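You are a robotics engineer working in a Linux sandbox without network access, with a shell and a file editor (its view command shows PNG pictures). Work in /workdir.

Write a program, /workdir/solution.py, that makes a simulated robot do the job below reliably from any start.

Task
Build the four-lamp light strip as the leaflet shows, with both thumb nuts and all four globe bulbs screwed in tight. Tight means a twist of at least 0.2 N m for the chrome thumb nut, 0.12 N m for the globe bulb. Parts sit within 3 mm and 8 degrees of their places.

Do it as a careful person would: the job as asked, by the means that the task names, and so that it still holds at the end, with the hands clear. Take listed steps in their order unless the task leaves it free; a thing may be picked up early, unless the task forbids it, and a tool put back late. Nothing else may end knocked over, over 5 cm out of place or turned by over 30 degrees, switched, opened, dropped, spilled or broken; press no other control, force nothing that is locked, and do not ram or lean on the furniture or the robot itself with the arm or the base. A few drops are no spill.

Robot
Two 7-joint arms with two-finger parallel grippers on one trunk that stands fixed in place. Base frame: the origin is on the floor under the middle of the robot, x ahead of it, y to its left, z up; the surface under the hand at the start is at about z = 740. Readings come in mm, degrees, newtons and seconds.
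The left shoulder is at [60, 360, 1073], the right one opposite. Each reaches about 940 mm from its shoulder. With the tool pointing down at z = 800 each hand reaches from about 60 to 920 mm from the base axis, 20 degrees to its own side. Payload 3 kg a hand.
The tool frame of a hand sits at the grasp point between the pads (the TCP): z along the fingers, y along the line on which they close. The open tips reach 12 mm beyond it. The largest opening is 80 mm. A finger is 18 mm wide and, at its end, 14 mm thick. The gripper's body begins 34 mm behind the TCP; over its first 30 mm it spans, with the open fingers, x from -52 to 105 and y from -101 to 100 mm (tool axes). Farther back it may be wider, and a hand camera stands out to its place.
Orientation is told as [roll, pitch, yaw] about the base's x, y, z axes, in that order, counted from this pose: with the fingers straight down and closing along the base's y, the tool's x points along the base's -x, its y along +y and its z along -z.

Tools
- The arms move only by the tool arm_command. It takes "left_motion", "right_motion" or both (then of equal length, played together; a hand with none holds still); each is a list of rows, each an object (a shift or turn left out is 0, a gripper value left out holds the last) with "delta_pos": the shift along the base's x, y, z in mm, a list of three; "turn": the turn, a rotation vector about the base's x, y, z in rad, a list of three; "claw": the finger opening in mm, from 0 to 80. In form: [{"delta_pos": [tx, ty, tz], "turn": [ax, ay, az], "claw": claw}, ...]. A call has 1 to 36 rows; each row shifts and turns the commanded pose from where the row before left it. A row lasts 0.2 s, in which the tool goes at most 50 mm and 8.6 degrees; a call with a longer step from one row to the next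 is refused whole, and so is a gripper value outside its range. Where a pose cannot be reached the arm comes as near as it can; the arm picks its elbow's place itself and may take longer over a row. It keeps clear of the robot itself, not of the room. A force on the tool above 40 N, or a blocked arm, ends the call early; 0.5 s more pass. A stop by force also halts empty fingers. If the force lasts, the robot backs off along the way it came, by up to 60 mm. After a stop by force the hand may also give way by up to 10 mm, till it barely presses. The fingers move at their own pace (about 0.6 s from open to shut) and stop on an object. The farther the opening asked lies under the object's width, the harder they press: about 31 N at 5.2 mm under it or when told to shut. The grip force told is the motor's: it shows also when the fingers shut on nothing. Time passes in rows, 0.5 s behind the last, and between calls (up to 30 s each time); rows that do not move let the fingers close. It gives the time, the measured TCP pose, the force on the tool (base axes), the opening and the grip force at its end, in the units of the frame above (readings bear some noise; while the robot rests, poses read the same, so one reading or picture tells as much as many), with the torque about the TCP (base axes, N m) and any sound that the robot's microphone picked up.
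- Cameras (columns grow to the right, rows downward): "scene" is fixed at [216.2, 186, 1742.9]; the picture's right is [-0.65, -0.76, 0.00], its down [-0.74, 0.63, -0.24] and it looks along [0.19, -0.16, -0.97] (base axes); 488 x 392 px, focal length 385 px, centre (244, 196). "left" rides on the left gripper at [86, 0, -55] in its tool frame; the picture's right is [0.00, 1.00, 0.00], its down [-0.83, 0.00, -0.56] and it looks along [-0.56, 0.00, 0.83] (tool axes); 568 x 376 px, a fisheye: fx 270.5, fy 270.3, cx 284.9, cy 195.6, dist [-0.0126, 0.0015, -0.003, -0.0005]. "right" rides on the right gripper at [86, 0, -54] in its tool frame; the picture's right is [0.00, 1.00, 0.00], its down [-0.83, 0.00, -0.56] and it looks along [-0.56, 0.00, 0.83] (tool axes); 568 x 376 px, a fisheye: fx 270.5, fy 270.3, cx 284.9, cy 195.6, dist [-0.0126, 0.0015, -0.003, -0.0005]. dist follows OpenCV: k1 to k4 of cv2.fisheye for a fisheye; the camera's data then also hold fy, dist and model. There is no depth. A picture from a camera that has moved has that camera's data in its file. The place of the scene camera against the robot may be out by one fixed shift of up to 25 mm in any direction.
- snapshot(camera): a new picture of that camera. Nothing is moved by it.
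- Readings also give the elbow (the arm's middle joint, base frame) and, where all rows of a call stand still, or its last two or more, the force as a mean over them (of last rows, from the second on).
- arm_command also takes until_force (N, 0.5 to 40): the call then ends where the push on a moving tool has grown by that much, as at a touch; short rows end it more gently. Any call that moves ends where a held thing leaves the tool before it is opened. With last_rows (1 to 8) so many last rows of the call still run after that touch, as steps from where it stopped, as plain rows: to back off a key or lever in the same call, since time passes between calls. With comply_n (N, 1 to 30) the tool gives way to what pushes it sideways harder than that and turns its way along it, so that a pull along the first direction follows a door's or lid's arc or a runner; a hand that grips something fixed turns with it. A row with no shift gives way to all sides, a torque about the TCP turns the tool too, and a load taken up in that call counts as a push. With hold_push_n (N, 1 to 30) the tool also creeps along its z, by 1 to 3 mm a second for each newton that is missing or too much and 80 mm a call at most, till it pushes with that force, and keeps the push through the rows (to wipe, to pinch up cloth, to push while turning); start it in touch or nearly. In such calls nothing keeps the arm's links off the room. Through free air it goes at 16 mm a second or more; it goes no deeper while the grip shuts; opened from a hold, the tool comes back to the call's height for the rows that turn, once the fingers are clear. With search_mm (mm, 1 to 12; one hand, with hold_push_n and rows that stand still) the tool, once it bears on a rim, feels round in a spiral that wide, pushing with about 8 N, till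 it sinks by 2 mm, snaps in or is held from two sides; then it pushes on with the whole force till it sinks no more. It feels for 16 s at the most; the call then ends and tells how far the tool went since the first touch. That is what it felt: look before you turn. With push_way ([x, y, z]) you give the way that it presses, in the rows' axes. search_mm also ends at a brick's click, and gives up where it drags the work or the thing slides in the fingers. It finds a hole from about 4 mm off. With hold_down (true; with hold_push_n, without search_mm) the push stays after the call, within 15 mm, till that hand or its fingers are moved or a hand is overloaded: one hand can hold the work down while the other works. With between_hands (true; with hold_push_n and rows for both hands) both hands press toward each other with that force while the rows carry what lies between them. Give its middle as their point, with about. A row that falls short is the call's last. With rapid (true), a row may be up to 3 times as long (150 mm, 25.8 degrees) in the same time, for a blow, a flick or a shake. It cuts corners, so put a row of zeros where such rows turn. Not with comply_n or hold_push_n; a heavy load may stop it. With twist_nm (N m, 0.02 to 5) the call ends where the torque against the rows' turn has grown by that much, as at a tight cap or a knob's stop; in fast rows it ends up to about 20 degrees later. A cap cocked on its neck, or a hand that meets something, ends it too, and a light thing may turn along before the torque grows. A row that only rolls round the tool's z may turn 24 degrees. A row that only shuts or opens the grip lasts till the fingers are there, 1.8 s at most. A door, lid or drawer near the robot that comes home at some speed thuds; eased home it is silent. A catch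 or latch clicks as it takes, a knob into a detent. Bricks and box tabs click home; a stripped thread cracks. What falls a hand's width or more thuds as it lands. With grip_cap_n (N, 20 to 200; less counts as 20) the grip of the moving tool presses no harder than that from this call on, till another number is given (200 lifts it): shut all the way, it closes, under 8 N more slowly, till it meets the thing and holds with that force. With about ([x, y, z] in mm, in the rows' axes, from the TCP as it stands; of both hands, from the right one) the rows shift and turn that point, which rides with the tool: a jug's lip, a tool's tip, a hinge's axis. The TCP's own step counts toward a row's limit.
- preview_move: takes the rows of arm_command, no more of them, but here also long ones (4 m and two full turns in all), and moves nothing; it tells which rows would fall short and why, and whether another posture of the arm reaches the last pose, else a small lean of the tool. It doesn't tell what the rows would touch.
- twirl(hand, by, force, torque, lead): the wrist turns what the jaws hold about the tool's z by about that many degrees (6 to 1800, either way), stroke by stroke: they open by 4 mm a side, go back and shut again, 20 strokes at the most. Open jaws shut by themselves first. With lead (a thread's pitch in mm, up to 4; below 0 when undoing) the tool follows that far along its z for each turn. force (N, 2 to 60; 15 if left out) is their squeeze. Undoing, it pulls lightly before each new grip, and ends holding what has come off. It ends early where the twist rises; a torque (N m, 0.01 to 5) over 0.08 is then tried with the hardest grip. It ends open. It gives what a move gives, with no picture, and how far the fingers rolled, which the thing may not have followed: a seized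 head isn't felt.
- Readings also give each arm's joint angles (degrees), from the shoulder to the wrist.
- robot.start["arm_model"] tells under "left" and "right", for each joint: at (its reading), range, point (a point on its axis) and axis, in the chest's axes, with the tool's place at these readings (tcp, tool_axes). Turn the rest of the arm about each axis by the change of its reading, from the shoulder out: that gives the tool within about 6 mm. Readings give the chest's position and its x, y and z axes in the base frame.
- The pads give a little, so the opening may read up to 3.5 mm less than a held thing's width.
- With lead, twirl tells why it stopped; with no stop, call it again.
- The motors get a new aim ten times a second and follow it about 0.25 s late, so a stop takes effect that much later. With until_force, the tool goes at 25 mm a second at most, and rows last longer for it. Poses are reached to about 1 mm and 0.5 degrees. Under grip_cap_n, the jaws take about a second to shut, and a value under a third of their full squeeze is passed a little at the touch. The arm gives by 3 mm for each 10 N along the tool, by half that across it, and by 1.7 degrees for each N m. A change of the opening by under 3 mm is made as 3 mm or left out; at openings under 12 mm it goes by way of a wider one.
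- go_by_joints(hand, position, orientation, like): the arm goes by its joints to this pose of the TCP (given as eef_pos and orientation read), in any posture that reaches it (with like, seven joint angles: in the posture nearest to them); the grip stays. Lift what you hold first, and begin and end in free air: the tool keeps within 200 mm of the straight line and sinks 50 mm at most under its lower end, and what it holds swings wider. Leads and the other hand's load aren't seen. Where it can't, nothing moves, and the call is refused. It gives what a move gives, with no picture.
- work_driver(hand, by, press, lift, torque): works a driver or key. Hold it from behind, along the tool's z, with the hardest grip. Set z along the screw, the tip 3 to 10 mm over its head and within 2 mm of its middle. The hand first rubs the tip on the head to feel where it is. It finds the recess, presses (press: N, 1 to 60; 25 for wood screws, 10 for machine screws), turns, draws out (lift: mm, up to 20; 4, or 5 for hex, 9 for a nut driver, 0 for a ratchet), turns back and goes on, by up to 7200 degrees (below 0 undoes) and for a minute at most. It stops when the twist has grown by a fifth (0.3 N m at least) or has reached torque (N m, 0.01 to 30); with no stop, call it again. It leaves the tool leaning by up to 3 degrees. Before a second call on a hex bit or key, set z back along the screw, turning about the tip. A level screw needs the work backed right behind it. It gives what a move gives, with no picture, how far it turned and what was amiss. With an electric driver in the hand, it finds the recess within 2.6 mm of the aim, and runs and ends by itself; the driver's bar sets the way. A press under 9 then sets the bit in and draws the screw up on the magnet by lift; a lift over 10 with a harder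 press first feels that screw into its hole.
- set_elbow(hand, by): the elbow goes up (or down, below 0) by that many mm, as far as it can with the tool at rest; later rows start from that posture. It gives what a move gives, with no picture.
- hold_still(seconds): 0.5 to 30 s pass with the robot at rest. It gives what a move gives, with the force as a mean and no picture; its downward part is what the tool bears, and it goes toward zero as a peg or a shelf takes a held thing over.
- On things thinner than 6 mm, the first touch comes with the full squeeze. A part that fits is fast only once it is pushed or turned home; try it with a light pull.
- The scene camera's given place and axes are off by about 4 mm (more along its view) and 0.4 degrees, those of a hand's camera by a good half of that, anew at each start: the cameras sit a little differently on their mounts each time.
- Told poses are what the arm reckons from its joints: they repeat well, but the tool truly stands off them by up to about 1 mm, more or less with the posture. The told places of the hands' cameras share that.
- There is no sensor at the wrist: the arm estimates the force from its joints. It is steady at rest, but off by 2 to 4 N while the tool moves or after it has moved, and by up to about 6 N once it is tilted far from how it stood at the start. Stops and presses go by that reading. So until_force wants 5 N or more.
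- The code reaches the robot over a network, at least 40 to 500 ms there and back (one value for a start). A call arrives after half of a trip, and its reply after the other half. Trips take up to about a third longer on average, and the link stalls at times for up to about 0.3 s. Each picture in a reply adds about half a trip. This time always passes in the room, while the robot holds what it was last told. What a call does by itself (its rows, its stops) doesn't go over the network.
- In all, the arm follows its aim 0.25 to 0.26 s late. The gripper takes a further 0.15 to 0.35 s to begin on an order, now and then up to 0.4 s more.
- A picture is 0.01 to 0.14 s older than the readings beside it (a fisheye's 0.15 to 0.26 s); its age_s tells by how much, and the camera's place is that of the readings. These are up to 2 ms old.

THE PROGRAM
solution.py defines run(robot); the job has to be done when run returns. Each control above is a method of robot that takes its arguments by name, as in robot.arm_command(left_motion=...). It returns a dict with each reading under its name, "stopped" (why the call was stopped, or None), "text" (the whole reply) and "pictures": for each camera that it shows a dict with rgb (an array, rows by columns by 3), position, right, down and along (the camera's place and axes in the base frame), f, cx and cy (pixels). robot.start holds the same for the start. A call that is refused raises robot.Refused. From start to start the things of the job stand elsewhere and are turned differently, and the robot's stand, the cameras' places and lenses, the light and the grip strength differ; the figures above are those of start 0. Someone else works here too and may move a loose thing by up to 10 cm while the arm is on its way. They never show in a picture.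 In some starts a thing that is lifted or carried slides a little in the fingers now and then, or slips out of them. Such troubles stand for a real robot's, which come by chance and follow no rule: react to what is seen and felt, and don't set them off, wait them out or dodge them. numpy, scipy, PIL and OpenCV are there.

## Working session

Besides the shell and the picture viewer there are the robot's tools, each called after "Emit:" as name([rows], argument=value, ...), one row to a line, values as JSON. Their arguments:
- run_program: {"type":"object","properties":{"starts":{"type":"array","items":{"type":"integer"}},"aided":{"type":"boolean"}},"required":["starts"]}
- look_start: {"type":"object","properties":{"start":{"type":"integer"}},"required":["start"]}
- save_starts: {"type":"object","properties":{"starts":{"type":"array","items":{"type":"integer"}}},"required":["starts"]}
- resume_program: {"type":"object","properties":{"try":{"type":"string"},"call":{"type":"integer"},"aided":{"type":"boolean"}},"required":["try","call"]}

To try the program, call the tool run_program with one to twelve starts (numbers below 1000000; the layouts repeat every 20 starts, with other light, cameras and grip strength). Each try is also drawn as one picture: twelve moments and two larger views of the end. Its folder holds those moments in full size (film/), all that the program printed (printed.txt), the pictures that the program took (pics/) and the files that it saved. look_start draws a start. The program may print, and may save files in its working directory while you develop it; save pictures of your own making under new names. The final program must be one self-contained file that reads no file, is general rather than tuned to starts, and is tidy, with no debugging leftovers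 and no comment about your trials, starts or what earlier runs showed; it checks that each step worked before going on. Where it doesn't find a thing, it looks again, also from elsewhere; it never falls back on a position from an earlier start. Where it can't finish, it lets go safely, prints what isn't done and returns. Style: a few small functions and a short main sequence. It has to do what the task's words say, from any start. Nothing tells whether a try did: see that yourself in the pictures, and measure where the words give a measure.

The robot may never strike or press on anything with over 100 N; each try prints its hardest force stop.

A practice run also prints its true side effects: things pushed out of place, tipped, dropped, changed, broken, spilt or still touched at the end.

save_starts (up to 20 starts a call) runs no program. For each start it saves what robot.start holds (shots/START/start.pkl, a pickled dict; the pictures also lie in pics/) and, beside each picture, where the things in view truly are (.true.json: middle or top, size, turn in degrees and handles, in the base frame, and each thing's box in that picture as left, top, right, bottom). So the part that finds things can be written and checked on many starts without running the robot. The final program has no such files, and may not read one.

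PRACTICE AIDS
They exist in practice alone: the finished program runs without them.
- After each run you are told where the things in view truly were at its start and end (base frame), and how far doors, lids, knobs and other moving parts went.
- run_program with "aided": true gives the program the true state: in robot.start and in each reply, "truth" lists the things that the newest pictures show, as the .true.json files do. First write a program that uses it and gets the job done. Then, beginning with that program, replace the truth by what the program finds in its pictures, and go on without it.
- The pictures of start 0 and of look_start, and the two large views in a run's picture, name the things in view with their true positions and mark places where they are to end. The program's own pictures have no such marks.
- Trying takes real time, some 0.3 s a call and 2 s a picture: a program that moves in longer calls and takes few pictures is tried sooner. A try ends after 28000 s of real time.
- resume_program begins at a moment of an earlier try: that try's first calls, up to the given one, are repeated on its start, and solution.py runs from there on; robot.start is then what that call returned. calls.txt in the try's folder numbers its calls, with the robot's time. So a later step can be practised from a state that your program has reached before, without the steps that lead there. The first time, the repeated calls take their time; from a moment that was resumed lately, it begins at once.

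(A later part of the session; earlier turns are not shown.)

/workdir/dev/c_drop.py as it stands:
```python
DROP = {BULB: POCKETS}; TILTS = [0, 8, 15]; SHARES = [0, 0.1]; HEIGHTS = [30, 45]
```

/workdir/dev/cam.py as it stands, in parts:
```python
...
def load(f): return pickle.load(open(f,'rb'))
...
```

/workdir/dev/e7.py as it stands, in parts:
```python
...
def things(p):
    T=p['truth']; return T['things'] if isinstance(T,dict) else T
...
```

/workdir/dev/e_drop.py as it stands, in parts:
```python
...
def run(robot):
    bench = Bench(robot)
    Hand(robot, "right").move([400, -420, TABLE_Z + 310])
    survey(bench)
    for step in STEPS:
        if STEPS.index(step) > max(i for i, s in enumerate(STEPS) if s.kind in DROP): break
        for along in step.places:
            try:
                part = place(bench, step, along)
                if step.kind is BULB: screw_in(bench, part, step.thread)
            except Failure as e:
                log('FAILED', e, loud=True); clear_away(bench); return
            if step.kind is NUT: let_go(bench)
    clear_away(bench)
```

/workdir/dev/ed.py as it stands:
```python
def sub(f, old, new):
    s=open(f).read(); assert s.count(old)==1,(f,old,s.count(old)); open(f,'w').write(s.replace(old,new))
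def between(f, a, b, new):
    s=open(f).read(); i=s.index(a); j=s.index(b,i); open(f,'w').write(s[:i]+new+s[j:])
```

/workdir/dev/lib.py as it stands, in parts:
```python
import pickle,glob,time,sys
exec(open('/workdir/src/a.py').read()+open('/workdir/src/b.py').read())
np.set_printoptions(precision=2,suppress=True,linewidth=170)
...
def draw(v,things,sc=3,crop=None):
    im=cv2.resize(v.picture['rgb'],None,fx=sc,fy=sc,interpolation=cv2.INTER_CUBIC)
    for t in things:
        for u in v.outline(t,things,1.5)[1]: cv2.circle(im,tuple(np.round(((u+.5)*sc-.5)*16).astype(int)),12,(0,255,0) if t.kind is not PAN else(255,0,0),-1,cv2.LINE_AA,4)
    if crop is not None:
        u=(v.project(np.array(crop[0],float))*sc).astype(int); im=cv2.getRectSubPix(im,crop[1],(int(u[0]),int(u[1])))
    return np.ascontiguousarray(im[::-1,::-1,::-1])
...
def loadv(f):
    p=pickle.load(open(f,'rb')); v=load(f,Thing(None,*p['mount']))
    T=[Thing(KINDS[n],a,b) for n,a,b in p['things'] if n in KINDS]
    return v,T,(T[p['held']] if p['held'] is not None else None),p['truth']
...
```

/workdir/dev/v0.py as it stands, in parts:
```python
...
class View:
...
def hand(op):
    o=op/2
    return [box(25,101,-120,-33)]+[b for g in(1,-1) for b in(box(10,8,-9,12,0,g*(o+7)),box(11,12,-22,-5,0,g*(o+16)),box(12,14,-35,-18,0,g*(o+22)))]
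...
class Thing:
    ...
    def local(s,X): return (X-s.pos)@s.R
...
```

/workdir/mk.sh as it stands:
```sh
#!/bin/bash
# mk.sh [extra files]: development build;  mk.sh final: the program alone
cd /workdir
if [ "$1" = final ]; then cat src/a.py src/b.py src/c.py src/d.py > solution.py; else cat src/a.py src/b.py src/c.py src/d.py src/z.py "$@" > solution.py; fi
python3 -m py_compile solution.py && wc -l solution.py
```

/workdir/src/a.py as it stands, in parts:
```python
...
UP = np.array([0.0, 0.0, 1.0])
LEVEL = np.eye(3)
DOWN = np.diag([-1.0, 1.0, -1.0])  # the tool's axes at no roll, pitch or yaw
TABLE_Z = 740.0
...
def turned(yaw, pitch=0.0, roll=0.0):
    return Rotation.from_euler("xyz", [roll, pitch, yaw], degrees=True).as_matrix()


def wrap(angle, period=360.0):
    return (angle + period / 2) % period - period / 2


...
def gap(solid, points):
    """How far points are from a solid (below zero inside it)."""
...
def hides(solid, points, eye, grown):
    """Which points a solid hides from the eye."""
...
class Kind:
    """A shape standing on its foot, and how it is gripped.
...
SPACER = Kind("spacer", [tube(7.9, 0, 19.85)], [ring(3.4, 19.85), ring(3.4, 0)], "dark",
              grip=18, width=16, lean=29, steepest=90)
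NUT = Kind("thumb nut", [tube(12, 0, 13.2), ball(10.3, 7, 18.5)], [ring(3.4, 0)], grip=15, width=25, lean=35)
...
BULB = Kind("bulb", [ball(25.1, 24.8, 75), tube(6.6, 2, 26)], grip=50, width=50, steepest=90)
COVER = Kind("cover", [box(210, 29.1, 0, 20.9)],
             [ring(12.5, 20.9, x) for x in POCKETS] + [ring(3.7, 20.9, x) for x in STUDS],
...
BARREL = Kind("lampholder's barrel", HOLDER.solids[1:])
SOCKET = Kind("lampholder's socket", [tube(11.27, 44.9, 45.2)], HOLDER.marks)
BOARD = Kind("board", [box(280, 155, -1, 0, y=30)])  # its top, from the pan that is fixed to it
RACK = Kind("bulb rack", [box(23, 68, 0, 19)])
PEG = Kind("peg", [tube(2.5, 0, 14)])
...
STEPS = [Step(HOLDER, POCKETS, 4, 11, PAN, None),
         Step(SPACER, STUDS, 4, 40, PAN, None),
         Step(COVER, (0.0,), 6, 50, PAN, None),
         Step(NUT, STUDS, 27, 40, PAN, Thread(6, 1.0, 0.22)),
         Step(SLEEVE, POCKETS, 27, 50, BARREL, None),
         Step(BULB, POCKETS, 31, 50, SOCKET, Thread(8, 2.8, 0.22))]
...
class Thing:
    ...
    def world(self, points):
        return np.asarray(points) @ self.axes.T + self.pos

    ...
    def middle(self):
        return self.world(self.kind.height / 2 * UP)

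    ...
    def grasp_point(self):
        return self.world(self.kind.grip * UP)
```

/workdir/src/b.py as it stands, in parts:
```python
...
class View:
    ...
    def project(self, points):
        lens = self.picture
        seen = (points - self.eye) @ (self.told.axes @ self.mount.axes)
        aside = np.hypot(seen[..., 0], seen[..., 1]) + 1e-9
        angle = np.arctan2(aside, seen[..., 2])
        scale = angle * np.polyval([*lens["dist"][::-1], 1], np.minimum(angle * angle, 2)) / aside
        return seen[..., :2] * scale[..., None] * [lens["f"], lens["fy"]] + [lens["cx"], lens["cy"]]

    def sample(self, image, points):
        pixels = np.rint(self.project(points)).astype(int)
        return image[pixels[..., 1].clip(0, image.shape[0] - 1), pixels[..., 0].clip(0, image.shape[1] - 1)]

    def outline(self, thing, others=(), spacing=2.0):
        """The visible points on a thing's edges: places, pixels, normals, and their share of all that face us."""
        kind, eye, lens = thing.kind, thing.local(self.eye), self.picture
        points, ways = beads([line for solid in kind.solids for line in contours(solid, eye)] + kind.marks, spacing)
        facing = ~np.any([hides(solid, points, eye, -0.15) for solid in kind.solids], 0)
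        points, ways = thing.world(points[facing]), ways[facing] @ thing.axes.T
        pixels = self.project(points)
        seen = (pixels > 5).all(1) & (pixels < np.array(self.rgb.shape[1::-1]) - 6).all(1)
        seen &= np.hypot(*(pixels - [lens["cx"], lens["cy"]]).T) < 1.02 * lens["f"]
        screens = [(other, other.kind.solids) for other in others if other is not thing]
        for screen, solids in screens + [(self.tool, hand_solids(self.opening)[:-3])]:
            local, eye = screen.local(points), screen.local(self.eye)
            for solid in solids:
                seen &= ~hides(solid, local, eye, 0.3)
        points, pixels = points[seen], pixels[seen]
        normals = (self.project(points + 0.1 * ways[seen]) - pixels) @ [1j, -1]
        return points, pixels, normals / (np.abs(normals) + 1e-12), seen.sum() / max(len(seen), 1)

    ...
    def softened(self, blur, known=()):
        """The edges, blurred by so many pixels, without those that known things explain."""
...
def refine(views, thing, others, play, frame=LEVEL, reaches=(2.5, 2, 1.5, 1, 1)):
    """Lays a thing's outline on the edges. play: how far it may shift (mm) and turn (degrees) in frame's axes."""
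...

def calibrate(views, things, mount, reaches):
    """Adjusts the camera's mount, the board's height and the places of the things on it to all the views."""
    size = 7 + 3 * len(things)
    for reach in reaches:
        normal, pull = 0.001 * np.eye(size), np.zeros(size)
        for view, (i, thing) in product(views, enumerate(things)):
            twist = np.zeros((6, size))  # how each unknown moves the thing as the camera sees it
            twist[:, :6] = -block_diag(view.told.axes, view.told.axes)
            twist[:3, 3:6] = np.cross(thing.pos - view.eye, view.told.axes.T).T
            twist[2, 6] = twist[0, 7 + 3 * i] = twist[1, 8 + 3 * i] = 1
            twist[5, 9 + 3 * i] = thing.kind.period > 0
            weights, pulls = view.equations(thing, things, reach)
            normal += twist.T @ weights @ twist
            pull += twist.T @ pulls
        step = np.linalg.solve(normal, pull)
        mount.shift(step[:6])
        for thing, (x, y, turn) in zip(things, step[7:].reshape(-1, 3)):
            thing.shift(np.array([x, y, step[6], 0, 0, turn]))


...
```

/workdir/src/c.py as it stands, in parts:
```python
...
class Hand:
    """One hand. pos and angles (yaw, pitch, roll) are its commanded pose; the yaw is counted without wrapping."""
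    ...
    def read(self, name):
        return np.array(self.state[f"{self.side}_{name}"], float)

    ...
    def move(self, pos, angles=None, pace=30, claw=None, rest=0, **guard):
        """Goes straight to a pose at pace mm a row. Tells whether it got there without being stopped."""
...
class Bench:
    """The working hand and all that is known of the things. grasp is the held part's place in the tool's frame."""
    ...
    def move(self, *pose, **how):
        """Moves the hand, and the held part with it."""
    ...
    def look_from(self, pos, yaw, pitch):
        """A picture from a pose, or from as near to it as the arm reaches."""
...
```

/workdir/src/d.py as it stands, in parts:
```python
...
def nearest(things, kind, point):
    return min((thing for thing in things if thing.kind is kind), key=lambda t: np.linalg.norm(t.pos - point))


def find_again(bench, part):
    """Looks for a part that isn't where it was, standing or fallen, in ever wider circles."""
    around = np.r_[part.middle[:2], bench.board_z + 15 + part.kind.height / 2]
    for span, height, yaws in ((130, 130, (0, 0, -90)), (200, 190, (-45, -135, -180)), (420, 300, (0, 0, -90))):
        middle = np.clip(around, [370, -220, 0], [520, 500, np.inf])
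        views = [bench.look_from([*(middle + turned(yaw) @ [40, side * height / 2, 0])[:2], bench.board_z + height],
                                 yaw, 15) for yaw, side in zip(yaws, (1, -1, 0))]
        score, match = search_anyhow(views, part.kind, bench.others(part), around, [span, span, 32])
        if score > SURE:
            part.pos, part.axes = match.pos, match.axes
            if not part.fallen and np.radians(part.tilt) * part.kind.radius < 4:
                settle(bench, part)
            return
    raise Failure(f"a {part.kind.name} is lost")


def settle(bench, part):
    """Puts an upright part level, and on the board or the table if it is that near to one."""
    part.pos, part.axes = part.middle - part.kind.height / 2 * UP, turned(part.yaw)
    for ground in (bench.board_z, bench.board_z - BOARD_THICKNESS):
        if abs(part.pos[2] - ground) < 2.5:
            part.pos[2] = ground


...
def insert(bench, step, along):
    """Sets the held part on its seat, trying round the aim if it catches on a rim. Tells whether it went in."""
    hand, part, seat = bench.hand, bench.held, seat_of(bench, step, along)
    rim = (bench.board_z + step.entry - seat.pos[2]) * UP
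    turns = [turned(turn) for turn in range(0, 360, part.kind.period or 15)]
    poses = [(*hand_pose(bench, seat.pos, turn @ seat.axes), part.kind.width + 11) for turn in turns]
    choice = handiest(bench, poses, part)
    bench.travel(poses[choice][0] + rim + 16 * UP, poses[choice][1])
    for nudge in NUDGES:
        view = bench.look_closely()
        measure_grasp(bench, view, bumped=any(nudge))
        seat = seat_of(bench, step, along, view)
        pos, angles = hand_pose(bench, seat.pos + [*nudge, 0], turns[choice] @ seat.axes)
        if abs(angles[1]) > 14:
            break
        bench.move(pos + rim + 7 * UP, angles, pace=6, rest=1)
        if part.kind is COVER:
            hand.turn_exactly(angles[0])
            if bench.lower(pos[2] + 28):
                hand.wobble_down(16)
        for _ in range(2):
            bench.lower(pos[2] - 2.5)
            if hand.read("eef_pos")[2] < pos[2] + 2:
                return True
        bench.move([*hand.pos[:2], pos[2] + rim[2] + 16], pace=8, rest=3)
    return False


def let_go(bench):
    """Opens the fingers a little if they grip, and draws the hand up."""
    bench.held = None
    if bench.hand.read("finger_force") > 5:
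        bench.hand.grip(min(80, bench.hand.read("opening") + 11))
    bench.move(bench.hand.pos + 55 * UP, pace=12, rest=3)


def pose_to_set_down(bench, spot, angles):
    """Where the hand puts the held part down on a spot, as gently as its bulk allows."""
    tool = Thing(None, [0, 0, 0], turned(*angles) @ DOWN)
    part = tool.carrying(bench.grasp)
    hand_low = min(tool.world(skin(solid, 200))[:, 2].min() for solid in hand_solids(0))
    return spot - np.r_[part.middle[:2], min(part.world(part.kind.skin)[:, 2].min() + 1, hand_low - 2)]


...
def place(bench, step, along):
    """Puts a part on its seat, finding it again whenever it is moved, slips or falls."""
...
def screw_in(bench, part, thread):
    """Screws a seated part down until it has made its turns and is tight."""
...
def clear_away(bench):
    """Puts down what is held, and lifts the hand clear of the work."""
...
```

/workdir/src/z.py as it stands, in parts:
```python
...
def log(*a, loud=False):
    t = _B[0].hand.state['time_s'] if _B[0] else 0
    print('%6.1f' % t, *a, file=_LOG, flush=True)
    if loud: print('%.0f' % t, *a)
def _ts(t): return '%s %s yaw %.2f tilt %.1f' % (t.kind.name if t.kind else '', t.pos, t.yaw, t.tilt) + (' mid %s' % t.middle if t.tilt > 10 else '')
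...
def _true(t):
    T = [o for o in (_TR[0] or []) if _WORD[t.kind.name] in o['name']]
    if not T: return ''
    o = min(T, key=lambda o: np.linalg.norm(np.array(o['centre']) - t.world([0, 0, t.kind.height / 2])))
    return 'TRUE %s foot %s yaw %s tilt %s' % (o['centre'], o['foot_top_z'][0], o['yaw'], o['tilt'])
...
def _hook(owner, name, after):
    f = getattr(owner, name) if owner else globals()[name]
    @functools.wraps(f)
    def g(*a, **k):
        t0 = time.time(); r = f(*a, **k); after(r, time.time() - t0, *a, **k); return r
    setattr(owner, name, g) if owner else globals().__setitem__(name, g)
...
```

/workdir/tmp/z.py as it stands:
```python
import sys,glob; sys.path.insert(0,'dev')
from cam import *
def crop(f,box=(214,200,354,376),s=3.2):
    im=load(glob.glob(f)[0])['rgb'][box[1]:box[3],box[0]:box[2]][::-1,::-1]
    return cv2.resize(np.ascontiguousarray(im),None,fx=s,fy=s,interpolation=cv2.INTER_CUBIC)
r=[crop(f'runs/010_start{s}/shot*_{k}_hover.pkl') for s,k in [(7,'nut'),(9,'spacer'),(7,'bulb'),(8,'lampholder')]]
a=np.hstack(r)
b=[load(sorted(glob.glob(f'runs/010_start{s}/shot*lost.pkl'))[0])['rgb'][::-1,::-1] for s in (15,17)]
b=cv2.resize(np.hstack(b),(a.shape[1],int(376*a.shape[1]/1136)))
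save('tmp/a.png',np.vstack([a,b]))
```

View /workdir/runs/031_start8/pics/000_right.png

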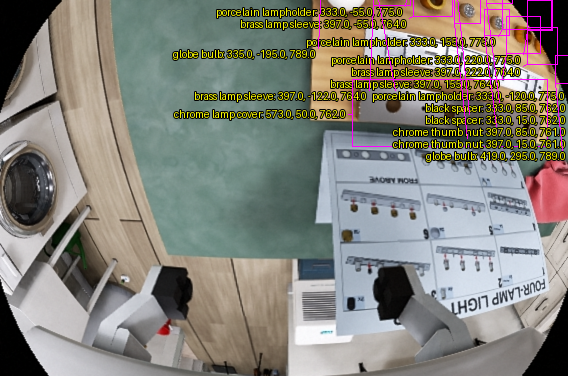

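View /workdir/runs/030_start8/film.png

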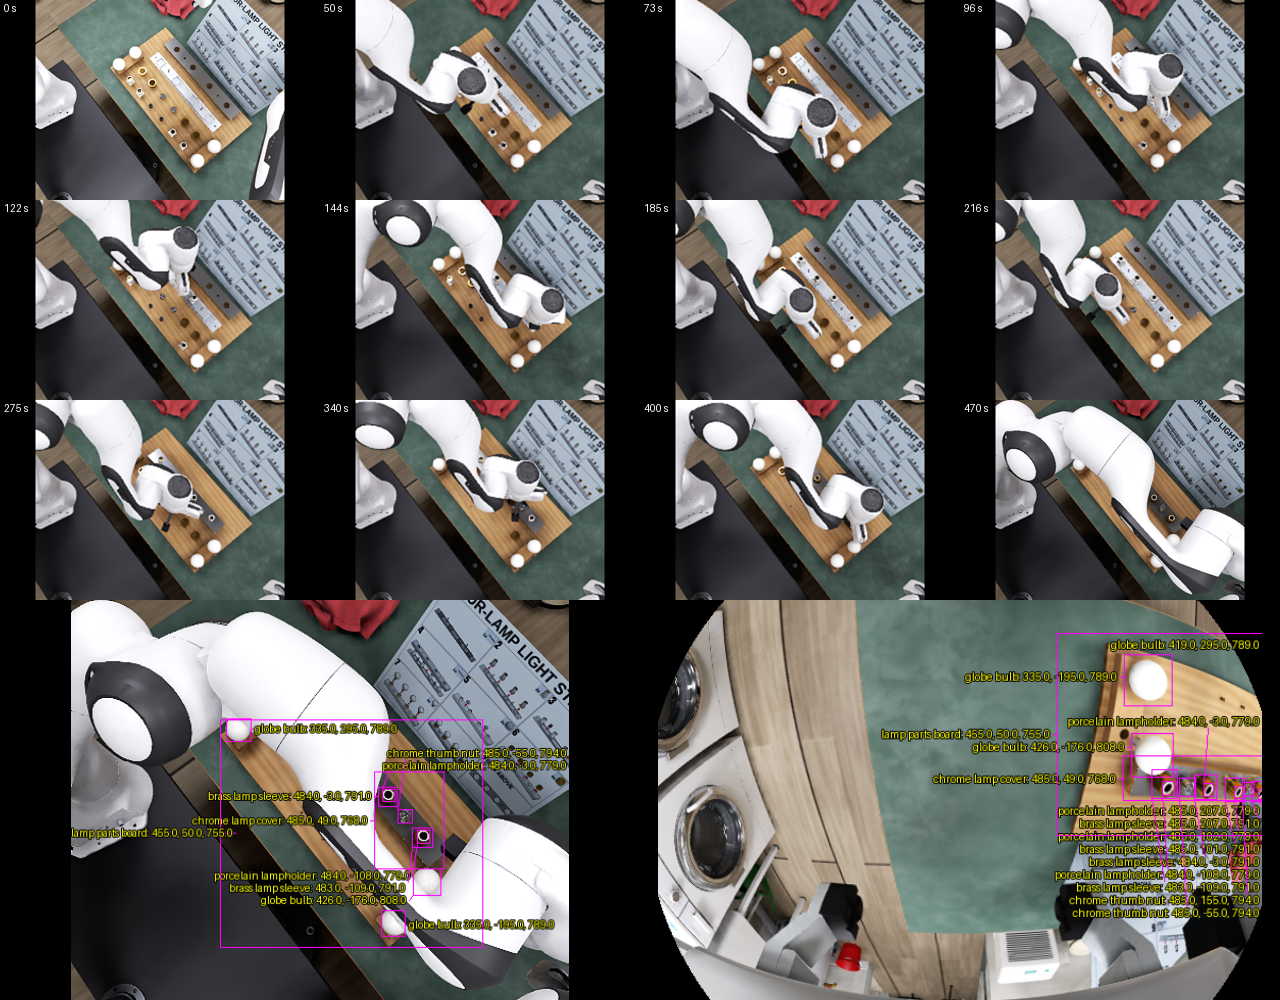

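```bash
cd /workdir; sed -i 's/move(\[400, -420, TABLE_Z + 310\])/move([320, -580, TABLE_Z + 340])/' src/d.py dev/e_drop.py; cat > dev/e_restore.py <<'E'
def restore(robot, rundir, n):
    K = {k.name: k for k in globals().values() if isinstance(k, Kind)}
    b = Bench(robot); d = pickle.load(open(f'{rundir}/v{n:03d}.pkl', 'rb'))
    b.mount.pos, b.mount.axes = d['mount']
    b.things = [Thing(K[k], p, a) for k, p, a in d['things']]; b.pan = b.things[0]; b.board_z = b.pan.pos[2]
    b.loose = [t for t in b.things[1:] if abs(b.pan.local(t.pos)[1]) > 5]
    first = [Thing(K[k], p, a) for k, p, a in pickle.load(open(f'{rundir}/v008.pkl', 'rb'))['things']]
    side = b.pan.local(nearest(first, NUT, b.pan.pos).pos)[1]
    b.board = Thing(BOARD, b.pan.pos, turned(b.pan.yaw + 180 * (side < 0)))
    b.fixtures = [Thing(PEG, s.pos) for s in first if s.kind is SPACER]
    b.fixtures += [Thing(RACK, (u.pos + nearest([o for o in first if o is not u], BULB, u.pos).pos) / 2, b.pan.axes) for u in first if u.kind is BULB]
    for i in range(3):
        p = pickle.load(open(f'{rundir}/v{i:03d}.pkl', 'rb')); st = p['state']
        b.overviews.append(View(p, Thing(None, st['left_eef_pos'], turned(*st['left_orientation'][::-1]) @ DOWN), st['left_opening'], b.mount))
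    b.hand.angles[0] = wrap(b.hand.angles[0] + 70) - 70
    return b
def run(robot):
    bench = restore(robot, *RESTORE)
    Hand(robot, "right").move([320, -580, TABLE_Z + 340])
    step = STEPS[-1]
    try:
        if LOST:
            _dropped.add(('bulb', -52.5))
            part = nearest(bench.loose, BULB, np.array([419, -195, 752])); part.pos[:2] = bench.hand.pos[:2]; find_again(bench, part)
        for along in step.places:
            part = place(bench, step, along)
            if SCREW: screw_in(bench, part, step.thread)
            else: let_go(bench)
    except Failure as e:
        log('FAILED', e, loud=True)
    clear_away(bench)
E
echo "DROP = {BULB: POCKETS}; TILTS = [0, 8, 15]; SHARES = [0, 0.05]; HEIGHTS = [30, 45]; RESTORE = ('/workdir/runs/030_start8', 64); LOST = True; SCREW = True" > dev/c_drop.py; ./mk.sh dev/c_drop.py dev/e_drop.py dev/e_restore.py
```

```text
1157 solution.py
```

Emit:
resume_program(try="030_start8", call=297, aided=true)

```text
start 8: the program ran to its end; ended at 1124 s after 92 calls; force stops 0; side effects: none; picture: runs/032_start8/film.png
truly, at the start (base frame, mm): porcelain lampholder middle [333.0, 220.0, 775.0], turned -90.0 degrees; brass lamp sleeve middle [397.0, 222.0, 764.0], turned -90.0 degrees; porcelain lampholder middle [333.0, 155.0, 775.0], turned -90.0 degrees; brass lamp sleeve middle [397.0, 155.0, 764.0], turned -90.0 degrees; porcelain lampholder middle [333.0, -55.0, 775.0], turned -90.0 degrees; brass lamp sleeve middle [397.0, -55.0, 764.0], turned -90.0 degrees; porcelain lampholder middle [333.0, -120.0, 775.0], turned -90.0 degrees; brass lamp sleeve middle [397.0, -122.0, 764.0], turned -90.0 degrees; black spacer middle [333.0, 85.0, 762.0], turned -90.0 degrees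; black spacer middle [333.0, 15.0, 762.0], turned -90.0 degrees; chrome lamp cover middle [573.0, 50.0, 762.0], turned -90.0 degrees; chrome thumb nut middle [397.0, 85.0, 761.0], turned -90.0 degrees; chrome thumb nut middle [397.0, 15.0, 761.0], turned -90.0 degrees; globe bulb middle [335.0, 295.0, 789.0], turned -90.0 degrees; globe bulb middle [419.0, 295.0, 789.0], turned -90.0 degrees; globe bulb middle [335.0, -195.0, 789.0], turned -90.0 degrees
truly, at the end (base frame, mm): porcelain lampholder middle [486.0, 207.0, 779.0], turned -91.0 degrees; brass lamp sleeve middle [486.0, 208.0, 791.0], turned 15.0 degrees; porcelain lampholder middle [485.0, 102.0, 779.0], turned -90.0 degrees; brass lamp sleeve middle [484.0, 102.0, 791.0], turned -132.0 degrees; porcelain lampholder middle [485.0, -3.0, 779.0], turned -92.0 degrees; brass lamp sleeve middle [485.0, -3.0, 791.0], turned -74.0 degrees; porcelain lampholder middle [484.0, -108.0, 779.0], turned 180.0 degrees; brass lamp sleeve middle [484.0, -108.0, 791.0], turned -47.0 degrees; chrome lamp cover middle [485.0, 49.0, 768.0], turned -90.0 degrees; chrome thumb nut middle [485.0, 155.0, 794.0], turned -58.0 degrees; chrome thumb nut middle [485.0, -55.0, 794.0], turned -117.0 degrees; globe bulb middle [335.0, 295.0, 789.0], turned -90.0 degrees; globe bulb middle [493.0, 105.0, 819.0], turned 51.0 degrees; globe bulb middle [335.0, -195.0, 789.0], turned -90.0 degrees; globe bulb middle [485.0, -3.0, 820.0], turned -88.0 degrees; lamp back pan middle [485.0, 50.0, 772.0], turned -90.0 degrees
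469 FOUND AGAIN bulb [ 425.79 -175.64  770.43] yaw -3.66 tilt 0.0 TRUE [335.0, -195.0, 789.0] foot 752.0 yaw -90.0 tilt 0
626 FOUND AGAIN bulb [442.18 269.8  746.75] yaw -1.89 tilt 0.0 TRUE [435.0, 277.0, 790.0] foot 740.0 yaw -101.0 tilt 54
1120 FAILED a bulb doesn't come tight
```

```bash
cd /workdir; cut -c1-330 runs/032_start8/log.txt | awk '$1>590' | head -70
```

```text
 591.2 TIGHT real 148s
 591.2   joints [ -0.8  23.1  41.4 124.7 -23.8  40.1 -71.2] 
 597.5 look 7 [483.8 101.6 855.4] [0. 0. 0.] cmd [484.17 101.75 855.21] [0. 0. 0.]
 597.5   follow back pan [484.8   50.02 751.08] yaw 89.78 tilt 0.0
 597.5   sight lampholder [485.05 101.55 755.08] yaw 90.05 tilt 0.0 TRUE [485.0, 102.0, 779.0] foot 756.0 yaw -90.0 tilt 0
 597.5   handiest 10 (array([419.63, 295.41, 801.08]), array([-30.,   0.,   0.]), 68) 15.0
 602.0 look 8 [419.2 295.3 890.9] [  0.    0.1 -30.1] cmd [419.46 295.36 890.88] [-30.04   0.04   0.  ]
 602.0   follow back pan [484.45  49.53 751.08] yaw 89.84 tilt 0.0
 602.0   measure True bulb [419.08 294.86 751.08] yaw 0.29 tilt 0.0 [0.9 1. ] TRUE [419.0, 295.0, 789.0] foot 752.0 yaw -90.0 tilt 0
 604.8 look 9 [418.9 294.3 850.1] [  0.    0.1 -30.1] cmd [419.08 294.86 849.87] [-30.04   0.04   0.  ]
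 604.8   measure True bulb [419.11 294.98 751.08] yaw 0.29 tilt 0.0 [0.76 1.  ] TRUE [419.0, 295.0, 789.0] foot 752.0 yaw -90.0 tilt 0
 609.9   lower 801.1 True [418.7 294.3 800.7] F [ 1.5 -0.3  0.4] 
 611.6   hold 49.5 [-0.41  0.   49.42]
 616.5 DROPPED ('bulb', 52.5) share 0.05 tilt 8
 619.7 look 10 [460.5 350.8 880.4] [-0.1 14.8 -0.1] cmd [460.76 350.97 880.81] [-0.04 14.92 -0.04]
 622.1 look 11 [460.1 221.  880.9] [-0.1 14.7 -0.1] cmd [460.6  221.05 881.01] [-0.04 14.88 -0.04]
 626.3 look 12 [420.3 245.8 881.1] [  0.1  15.1 -89.8] cmd [420.68 245.97 881.09] [-89.92  15.04   0.04]
 626.3   search 10s [('0.75', 'bulb [442.41 269.18 746.75] yaw -1.89 tilt 1.0'), ('0.55', 'bulb [484.69 244.24 799.74] yaw -35.70 tilt 93.5 mid [452.75 263.56 797.46]'), ('0.53', 'bulb [399.02 295.19 797.42] yaw 145.63 tilt 90.8 mid [431.3  276.32 796.87]')]
 626.3   search 3s [('0.76', 'bulb [445.64 258.16 748.36] yaw 97.27 tilt 14.3 mid [442.99 267.04 784.59]')]
 626.3 FOUND AGAIN bulb [442.18 269.8  746.75] yaw -1.89 tilt 0.0 TRUE [435.0, 277.0, 790.0] foot 740.0 yaw -101.0 tilt 54
 626.3   joints [  3.2  -4.4  18.  155.9 -22.1  35.9 -49.9] 
 645.0 look 13 [484.5 100.  854.8] [0.1 0.  0. ] cmd [484.59 100.64 854.97] [0.   0.   0.04]
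 645.0   follow back pan [484.71  49.87 751.08] yaw 89.81 tilt 0.0
 645.0   sight lampholder [484.86 101.39 755.08] yaw 90.08 tilt 0.0 TRUE [485.0, 102.0, 779.0] foot 756.0 yaw -90.0 tilt 0
 645.0   handiest 9 (array([442.54, 270.15, 796.75]), array([-45.,   0.,   0.]), 68) 20.7
 649.6 look 14 [442.6 269.2 886.2] [  0.    0.  -44.9] cmd [442.56 269.77 886.41] [-44.96   0.     0.  ]
 649.6   follow back pan [484.52  49.62 751.08] yaw 89.82 tilt 0.0
 649.6   measure True bulb [442.32 269.85 746.75] yaw -1.91 tilt 0.0 [0.75 1.  ] TRUE [435.0, 277.0, 790.0] foot 740.0 yaw -101.0 tilt 54
 652.4 look 15 [442.8 269.1 845.2] [  0.    0.  -44.9] cmd [442.32 269.85 845.54] [-44.96   0.     0.  ]
 652.4   measure True bulb [442.29 270.2  746.75] yaw -1.91 tilt 0.0 [0.63 1.  ] TRUE [435.0, 277.0, 790.0] foot 740.0 yaw -101.0 tilt 54
 657.5   lower 796.7 True [442.5 269.8 795.9] F [-1.4  1.9  3. ] 
 659.2   hold 49.5 [ 0.5  -0.   49.25]
 659.2   handiest 21 (array([485.17, 101.16, 839.33]), array([ 1.83,  0.  , -0.  ]), 61) 16.5
 664.8 look 16 [486.  100.7 865.6] [0.  0.1 1.6] cmd [485.5  100.97 866.04] [ 1.74  0.04 -0.  ]
 664.8   follow back pan [484.6   49.76 751.08] yaw 89.78 tilt 0.0
 664.8   grasp [ 0.5   0.19 49.68] axis [ -0.04   0.06 -57.3 ] bulb [485.4  100.88 815.92] yaw 44.59 tilt 0.2 [0.38 0.85] TRUE [475.0, 101.0, 860.0] foot 809.0 yaw -54.0 tilt 54
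 664.8   seat bulb [484.8  101.39 790.08] yaw 89.78 tilt 0.0
 668.7   lower 837.3 True [486.2 100.7 837.2] F [1.4 0.5 0.9] 
 668.7   inserted True
 668.7 DONE bulb 52.5 real 94s
 732.2   twirl (564.0, False) [485.  101.2 837.5] [ 0.4  0.1 79.3] [-280.7    0.1    0.4] fingers rolled: 564.0 | strokes: 9
 798.0   twirl (880.0, False) [484.5 102.2 834.9] [-0.1  0.8 98.8] [-261.2    0.8   -0.1] fingers rolled: 880.0 | strokes: 6
 865.0   twirl (900.0, False) [482.1 103.6 835.3] [-0.4 -0.3 98.5] [-261.5   -0.3   -0.4] fingers rolled: 900.0 | strokes: 6
 931.0   twirl (900.0, False) [482.9 101.2 833.1] [ 0.   0.2 97.6] [-262.4    0.2    0. ] fingers rolled: 900.0 | strokes: 6
 994.5   twirl (900.0, False) [481.6 103.3 835. ] [-0.2  0.6 97.6] [-262.4    0.6   -0.2] fingers rolled: 900.0 | strokes: 6
1057.0   twirl (900.0, False) [484.9 100.6 836.3] [-0.3  0.2 97. ] [-263.     0.2   -0.3] fingers rolled: 900.0 | strokes: 6
1119.1   twirl (900.0, False) [482.7 101.7 838.3] [-0.7  0.1 96.3] [-263.7    0.1   -0.7] fingers rolled: 900.0 | strokes: 6
1119.9 FAILED a bulb doesn't come tight
```

```bash
cd /workdir; python3 - <<'E'
exec(open('/workdir/dev/lib.py').read())
ims=[]
for n,c in ((10,(440,272,790)),(11,(440,272,790)),(12,(440,272,790)),(14,(440,272,790)),(16,(485,101,850)),(6,(485,-3,850))):
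    v,T,h,tr=loadv(f'runs/032_start8/v{n:03d}.pkl'); ims.append(draw(v,[],2,(c,(420,420))))
cv2.imwrite('m.png',np.vstack([np.hstack(ims[:3]),np.hstack(ims[3:])]))
E
grep -h "grasp.*bulb" runs/022_start*/log.txt runs/032_start8/log.txt | sed 's/.*tilt \([0-9.]*\) \(\[[^]]*\]\) TRUE.*tilt/\1 \2/' | tr '\n' ';'
```

```text
0.3 [0.53 0.84] 0;0.6 [0.52 0.83] 0;0.3 [0.5  0.84] 0;1.0 [0.45 0.84] 1;0.3 [0.54 0.84] 0;0.3 [0.52 0.82] 1;0.2 [0.53 0.83] 1;1.1 [0.54 0.82] 0;0.3 [0.5  0.85] 0;0.3 [0.52 0.84] 0;2.2 [0.46 0.88] 1;0.1 [0.49 0.84] 0;0.2 [0.52 0.84] 0;0.2 [0.38 0.85] 54;
```

View /workdir/m.png

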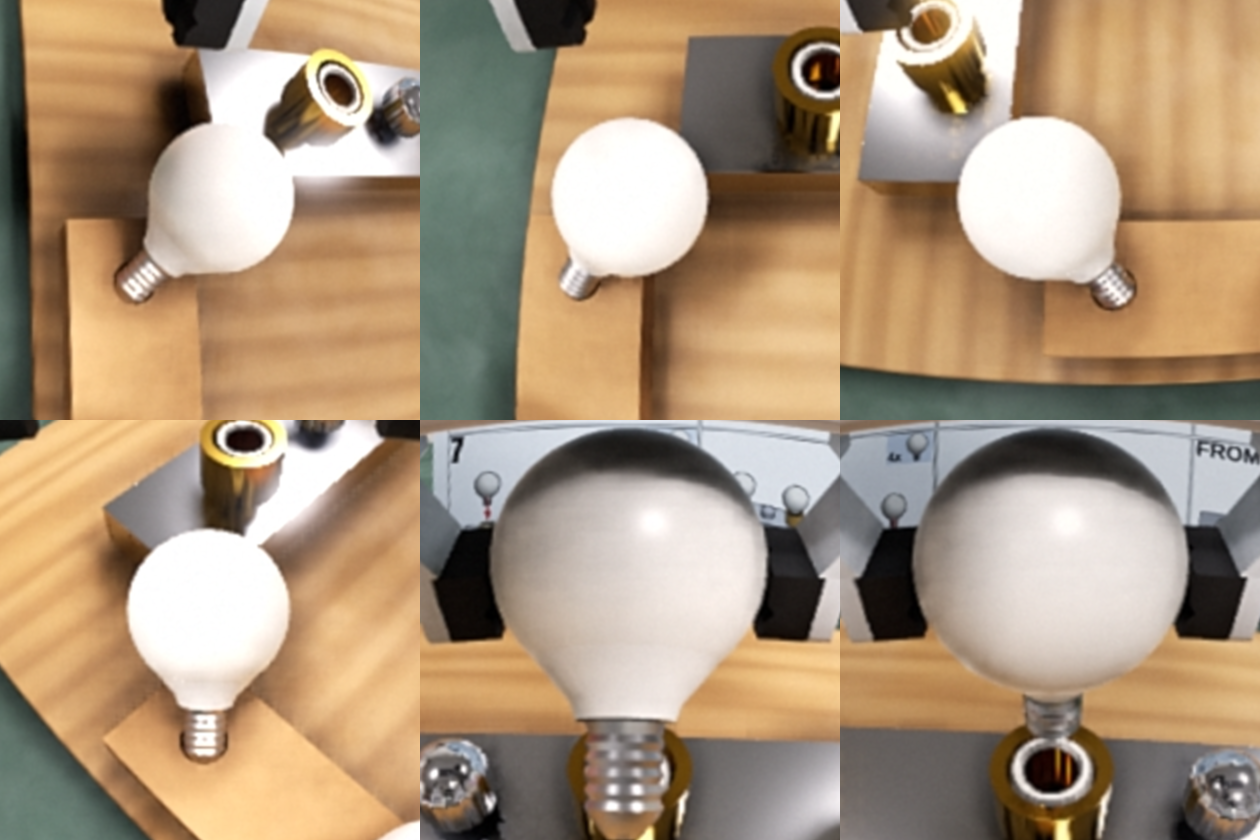

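```bash
cd /workdir; python3 - <<'E'
exec(open('dev/ed.py').read())
sub('src/b.py','def calibrate(views','''def aim_bulb(views, bulb, others):
    """Turns a bulb about its globe to where the pictures show its neck. Where they show none, it is upright."""
    centre, turns = bulb.grasp_point, np.mgrid[0:360:2.5, 0:130:2].reshape(2, -1).T
    axes = Rotation.from_euler("ZY", turns, degrees=True).apply(UP)
    spine = centre + axes[:, None] * (NECK[:, :1] - BULB.grip)
    solids = [(Thing(None, centre - BULB.grip * UP), BULB.solids[0])]
    solids += [(other, solid) for other in others for solid in other.kind.solids if gap_to(other, centre) < 90]
    scores = np.zeros(len(turns))
    for view, side in product(views, (1, -1)):
        aside = np.cross(axes, centre - view.eye)
        points = spine + side * (aside / np.linalg.norm(aside, axis=1, keepdims=True))[:, None] * NECK[:, 1:]
        ways = np.angle(np.gradient(view.project(points) @ [1, 1j], axis=1))
        match = -(view.sample(view.softened(0.8), points) * np.exp(-2j * ways)).real
        hidden = np.any([hides(solid, screen.local(points.reshape(-1, 3)), screen.local(view.eye), 0.3)
                         for screen, solid in solids], 0)
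        scores += ((match - 0.25) * ~hidden.reshape(match.shape)).sum(1)
    bulb.axes = turned(*turns[scores.argmax()]) if scores.max() > 4 else LEVEL
    bulb.pos = centre - BULB.grip * bulb.axes[:, 2]
    return scores, turns


def calibrate(views''')
sub('src/b.py','if gap_to(other, centre) < 90]','\n               if gap(solid, other.local(centre[None]))[0] < 60]'.lstrip(' '))
sub('src/b.py','other.kind.solids \n','other.kind.solids\n')
sub('src/a.py','COVER = Kind(','''NECK = np.array([(z, max(6.6, 0.7 * z - 5)) for z in range(4, 32, 2)])  # a bulb's height and radius below its globe
COVER = Kind(''')
E
cat > dev/t22.py <<'E'
exec(open('/workdir/dev/lib.py').read())
racks=[Thing(RACK,(377,y,751),turned(90)) for y in(295,-195)]
def test(run,ns,c,show=False):
    V=[loadv(f'runs/{run}/v{n:03d}.pkl') for n in ns]; views=[v[0] for v in V]; T=V[-1][1]
    b=min([t for t in T if t.kind is BULB],key=lambda t:np.linalg.norm(t.pos[:2]-c[:2])); others=[t for t in T if t is not b]
    b.pos=np.array(c,float)-50*UP; b.axes=LEVEL
    refine(views,b,others,[3,3,3,0,0,0]); t0=time.time()
    s,turns=aim_bulb(views,b,others+racks)
    ax=Rotation.from_euler("ZY", turns, degrees=True).apply(UP); far=ax@ax[s.argmax()]<0.9
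    print(run,ns,'best %.1f'%s.max(),turns[s.argmax()],'second %.1f'%s[far].max(),'upright %.1f'%s[0],b.middle,'%.1fs'%(time.time()-t0))
    if show:
        ims=[]
        for v in views:
            a=b.axes[:,2]; u=np.cross(a,b.grasp_point-v.eye); u/=np.linalg.norm(u); v.picture['rgb']=v.picture['rgb'].copy()
            im=cv2.resize(v.picture['rgb'],None,fx=4,fy=4,interpolation=cv2.INTER_CUBIC)
            for sd in(1,-1):
                for p in v.project(b.pos+NECK[:,:1]*a+sd*NECK[:,1:]*u): cv2.circle(im,tuple(np.round((p+.5)*4-.5).astype(int)),2,(0,255,0),-1)
            q=v.project(b.middle)*4; ims.append(cv2.getRectSubPix(im,(420,420),(float(q[0]),float(q[1])))[::-1,::-1,::-1])
        return np.hstack(ims)
if __name__=='__main__':
    a=test('032_start8',[10,11,12],[442.3,269.8,796.7],True)
    b=test('032_start8',[0,1,2],[425.8,-175.6,820.4],True)
    cv2.imwrite('m.png',np.vstack([a,b]))
    test('032_start8',[0,1,2],[335,-195,801]); test('032_start8',[10,11,12],[335,295,801])
    test('029_start6',[65,66,67],[335,-195,801]); test('029_start6',[68,69,70],[335,-195,801])
E
python3 dev/t22.py
```

```text
032_start8 [10, 11, 12] best 15.9 [312.5  56. ] second 3.8 upright 0.0 [435.04 277.7  789.7 ] 0.8s
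032_start8 [0, 1, 2] best 3.5 [70. 36.] second 3.1 upright 0.0 [ 425.72 -175.69  807.8 ] 0.4s
032_start8 [0, 1, 2] best 0.6 [132.5  36. ] second 0.0 upright 0.0 [ 334.81 -194.85  788.48] 0.3s
032_start8 [10, 11, 12] best 0.0 [0. 0.] second 0.0 upright 0.0 [335.02 295.21 788.16] 0.3s
029_start6 [65, 66, 67] best 2.1 [130.  36.] second 0.1 upright 0.0 [ 334.98 -194.53  788.76] 0.3s
029_start6 [68, 69, 70] best 16.6 [177.5 102. ] second 7.8 upright 0.0 [ 347.37 -195.47  803.89] 0.3s
```

View /workdir/m.png

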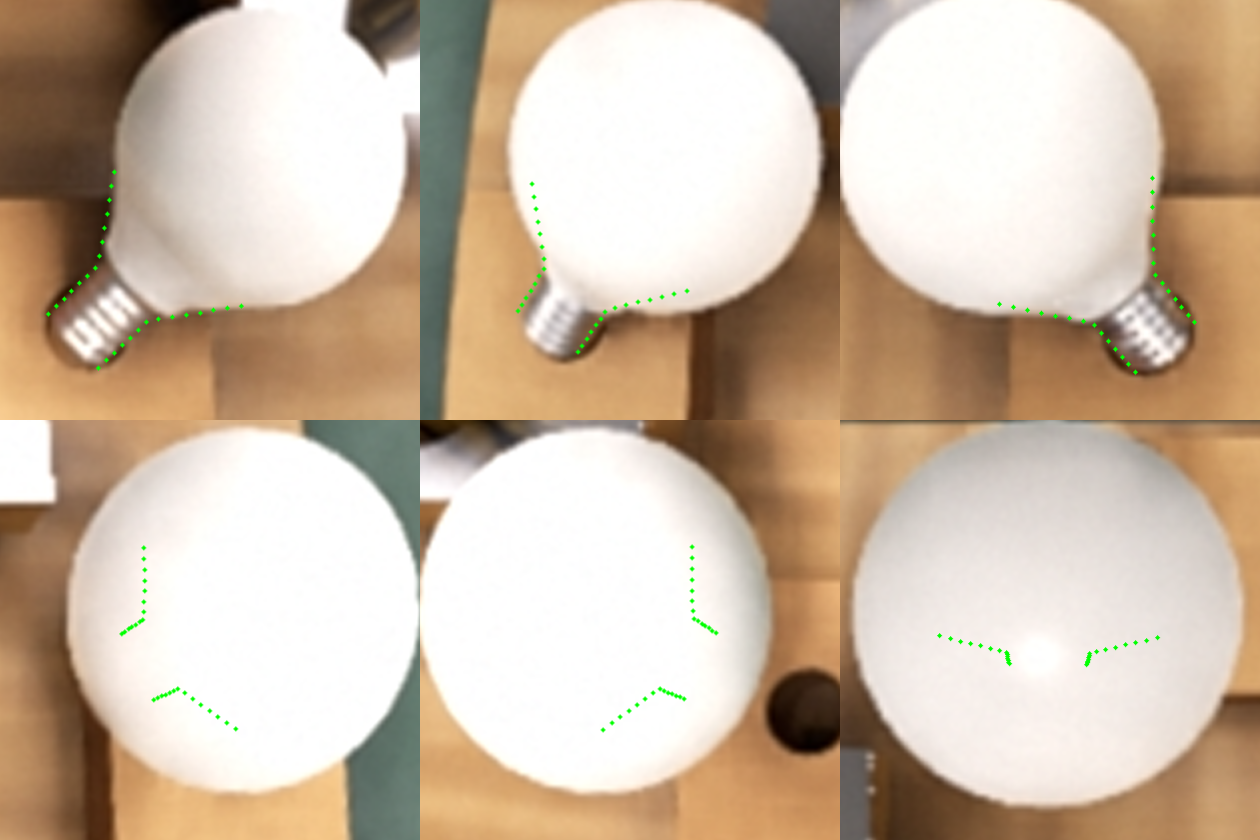

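```bash
cd /workdir; python3 - <<'E'
exec(open('dev/ed.py').read())
sub('src/b.py','scores.max() > 4 else','scores.max() > 6 else')
sub('src/b.py','    return scores, turns\n','')
sub('src/d.py','''            part.pos, part.axes = match.pos, match.axes
            if not''','''            part.pos, part.axes = match.pos, match.axes
            if part.kind is BULB:
                inspect_bulb(bench, part)
            if not''')
sub('src/d.py','def settle(bench','''def inspect_bulb(bench, bulb):
    """Finds out which way a bulb points by looking under its globe from three sides."""
    above, others = np.r_[bulb.grasp_point[:2], bench.board_z + 130], bench.others(bulb)
    views = [bench.look_from(above + turned(yaw) @ [-85, 0, 0], yaw, 0) for yaw in (-90, -25, 40)]
    globe = Thing(GLOBE, bulb.grasp_point - BULB.grip * UP)
    refine(views, globe, others, [3, 3, 3, 0, 0, 0])
    bulb.axes = bulb_axes(views, globe, others + bench.fixtures)
    bulb.pos = globe.pos + BULB.grip * (UP - bulb.axes[:, 2])


def settle(bench''')
between('src/b.py','def aim_bulb','def calibrate','''def bulb_axes(views, globe, others):
    """The axes that put a bulb's neck where the pictures show one. Where they show none, it is upright."""
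    centre, turns = globe.world(BULB.grip * UP), np.mgrid[0:360:2.5, 0:130:2].reshape(2, -1).T
    axes = Rotation.from_euler("ZY", turns, degrees=True).apply(UP)
    spine = centre + axes[:, None] * (NECK[:, :1] - BULB.grip)
    screens = [(thing, solid) for thing in [globe, *others] for solid in thing.kind.solids
               if gap(solid, thing.local(centre[None])) < 60]
    scores = np.zeros(len(turns))
    for view, side in product(views, (1, -1)):
        aside = np.cross(axes, centre - view.eye)
        points = spine + side * (aside / np.linalg.norm(aside, axis=1, keepdims=True))[:, None] * NECK[:, 1:]
        ways = np.angle(np.gradient(view.project(points) @ [1, 1j], axis=1))
        match = -(view.sample(view.softened(0.8), points) * np.exp(-2j * ways)).real
        hidden = np.any([hides(solid, thing.local(points.reshape(-1, 3)), thing.local(view.eye), 0.3)
                         for thing, solid in screens], 0)
        scores += ((match - 0.25) * ~hidden.reshape(match.shape)).sum(1)
    return turned(*turns[scores.argmax()]) if scores.max() > 6 else LEVEL


''')
sub('src/a.py','SOCKET = Kind(','GLOBE = Kind("bulb\'s globe", BULB.solids[:1])\nSOCKET = Kind(')
sub('src/d.py','''    return spot - np.r_[part.middle[:2], min(part.world(part.kind.skin)[:, 2].min() + 1, hand_low - 2)]''',
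'''    bearing = GLOBE if part.kind is BULB else part.kind  # a bulb's neck gives way till the globe lies
    return spot - np.r_[part.middle[:2], min(part.world(bearing.skin)[:, 2].min() + 1, hand_low - 2)]''')
sub('src/d.py','if abs(angles[1]) > 14:','if abs(angles[1]) > 20:')
open('src/z.py','a').write("_hook(None, 'inspect_bulb', lambda r, dt, b, p: log('  inspected', _ts(p), p.axes[:, 2], _true(p)))\n")
sub('dev/e_restore.py',"_dropped.add(('bulb', -52.5))\n            part = nearest(bench.loose, BULB, np.array([419, -195, 752]))","_dropped.add(('bulb', PLACES[0]))\n            part = nearest(bench.loose, BULB, bench.hand.pos)")
sub('dev/e_restore.py','for along in step.places:','for along in PLACES:')
E
grep -n " 61[3-9]\.\| 62[0-9]\." runs/032_start8/calls.txt; head -3 runs/032_start8/calls.txt; cp runs/030_start8/v00[0128].pkl /tmp/; mkdir -p tmp/st; cp runs/030_start8/v00[0128].pkl tmp/st/; cp runs/032_start8/v009.pkl tmp/st/v099.pkl
echo "DROP = {BULB: POCKETS}; TILTS = [8, 15]; SHARES = [0, 0.05]; HEIGHTS = [30, 40]; RESTORE = ('/workdir/tmp/st', 99); LOST = True; SCREW = True; PLACES = POCKETS[1:]" > dev/c_drop.py; ./mk.sh dev/c_drop.py dev/e_drop.py dev/e_restore.py
```

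```text
342:342 613.2 s arm_command
343:343 614.3 s arm_command
344:344 615.5 s arm_command
345:345 616.5 s arm_command
346:346 616.6 s preview_move
347:347 617.5 s arm_command
348:348 619.7 s arm_command
349:349 619.8 s snapshot
350:350 620.0 s preview_move
351:351 622.1 s arm_command
352:352 622.2 s snapshot
353:353 622.4 s preview_move
354:354 626.3 s arm_command
355:355 626.4 s snapshot
1 2.2 s arm_command
2 2.3 s preview_move
3 3.5 s arm_command
1192 solution.py
```

Emit:
resume_program(try="032_start8", call=345, aided=true)

```text
start 8: the program ran to its end; ended at 1414 s after 165 calls; force stops 0; side effects: none; picture: runs/033_start8/film.png
truly, at the start (base frame, mm): porcelain lampholder middle [333.0, 220.0, 775.0], turned -90.0 degrees; brass lamp sleeve middle [397.0, 222.0, 764.0], turned -90.0 degrees; porcelain lampholder middle [333.0, 155.0, 775.0], turned -90.0 degrees; brass lamp sleeve middle [397.0, 155.0, 764.0], turned -90.0 degrees; porcelain lampholder middle [333.0, -55.0, 775.0], turned -90.0 degrees; brass lamp sleeve middle [397.0, -55.0, 764.0], turned -90.0 degrees; porcelain lampholder middle [333.0, -120.0, 775.0], turned -90.0 degrees; brass lamp sleeve middle [397.0, -122.0, 764.0], turned -90.0 degrees; black spacer middle [333.0, 85.0, 762.0], turned -90.0 degrees; black spacer middle [333.0, 15.0, 762.0], turned -90.0 degrees; chrome lamp cover middle [573.0, 50.0, 762.0], turned -90.0 degrees; chrome thumb nut middle [397.0, 85.0, 761.0], turned -90.0 degrees; chrome thumb nut middle [397.0, 15.0, 761.0], turned -90.0 degrees; globe bulb middle [335.0, 295.0, 789.0], turned -90.0 degrees; globe bulb middle [419.0, 295.0, 789.0], turned -90.0 degrees; globe bulb middle [335.0, -195.0, 789.0], turned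 -90.0 degrees
truly, at the end (base frame, mm): porcelain lampholder middle [485.0, 207.0, 779.0], turned -91.0 degrees; brass lamp sleeve middle [486.0, 207.0, 791.0], turned 14.0 degrees; porcelain lampholder middle [485.0, 102.0, 779.0], turned -91.0 degrees; brass lamp sleeve middle [486.0, 102.0, 791.0], turned -99.0 degrees; porcelain lampholder middle [485.0, -3.0, 779.0], turned -92.0 degrees; brass lamp sleeve middle [486.0, -3.0, 791.0], turned -74.0 degrees; porcelain lampholder middle [486.0, -108.0, 779.0], turned 178.0 degrees; brass lamp sleeve middle [485.0, -108.0, 791.0], turned -132.0 degrees; chrome lamp cover middle [485.0, 49.0, 768.0], turned -90.0 degrees; chrome thumb nut middle [485.0, 154.0, 794.0], turned -62.0 degrees; chrome thumb nut middle [486.0, -56.0, 794.0], turned -117.0 degrees; globe bulb middle [335.0, 295.0, 789.0], turned -90.0 degrees; globe bulb middle [485.0, 102.0, 820.0], turned -42.0 degrees; globe bulb middle [485.0, -99.0, 820.0], turned 166.0 degrees; globe bulb middle [485.0, -3.0, 820.0], turned -88.0 degrees; lamp parts board middle [455.0, 50.0, 755.0], turned -90.0 degrees
650 FOUND AGAIN bulb [414.86 299.5  767.73] yaw -47.50 tilt 54.0 mid [435.3  277.2  789.72] TRUE [435.0, 277.0, 790.0] foot 740.0 yaw -101.0 tilt 54
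715 FOUND AGAIN bulb [369.64 497.47 747.19] yaw 5.00 tilt 70.0 mid [404.65 500.54 759.98] TRUE [405.0, 500.0, 760.0] foot 712.0 yaw -59.0 tilt 66
901 FOUND AGAIN bulb [ 352.76 -197.15  758.88] yaw 0.00 tilt 0.0 TRUE [347.0, -197.0, 798.0] foot 752.0 yaw -89.0 tilt 24
1410 FAILED a bulb doesn't come tight
```

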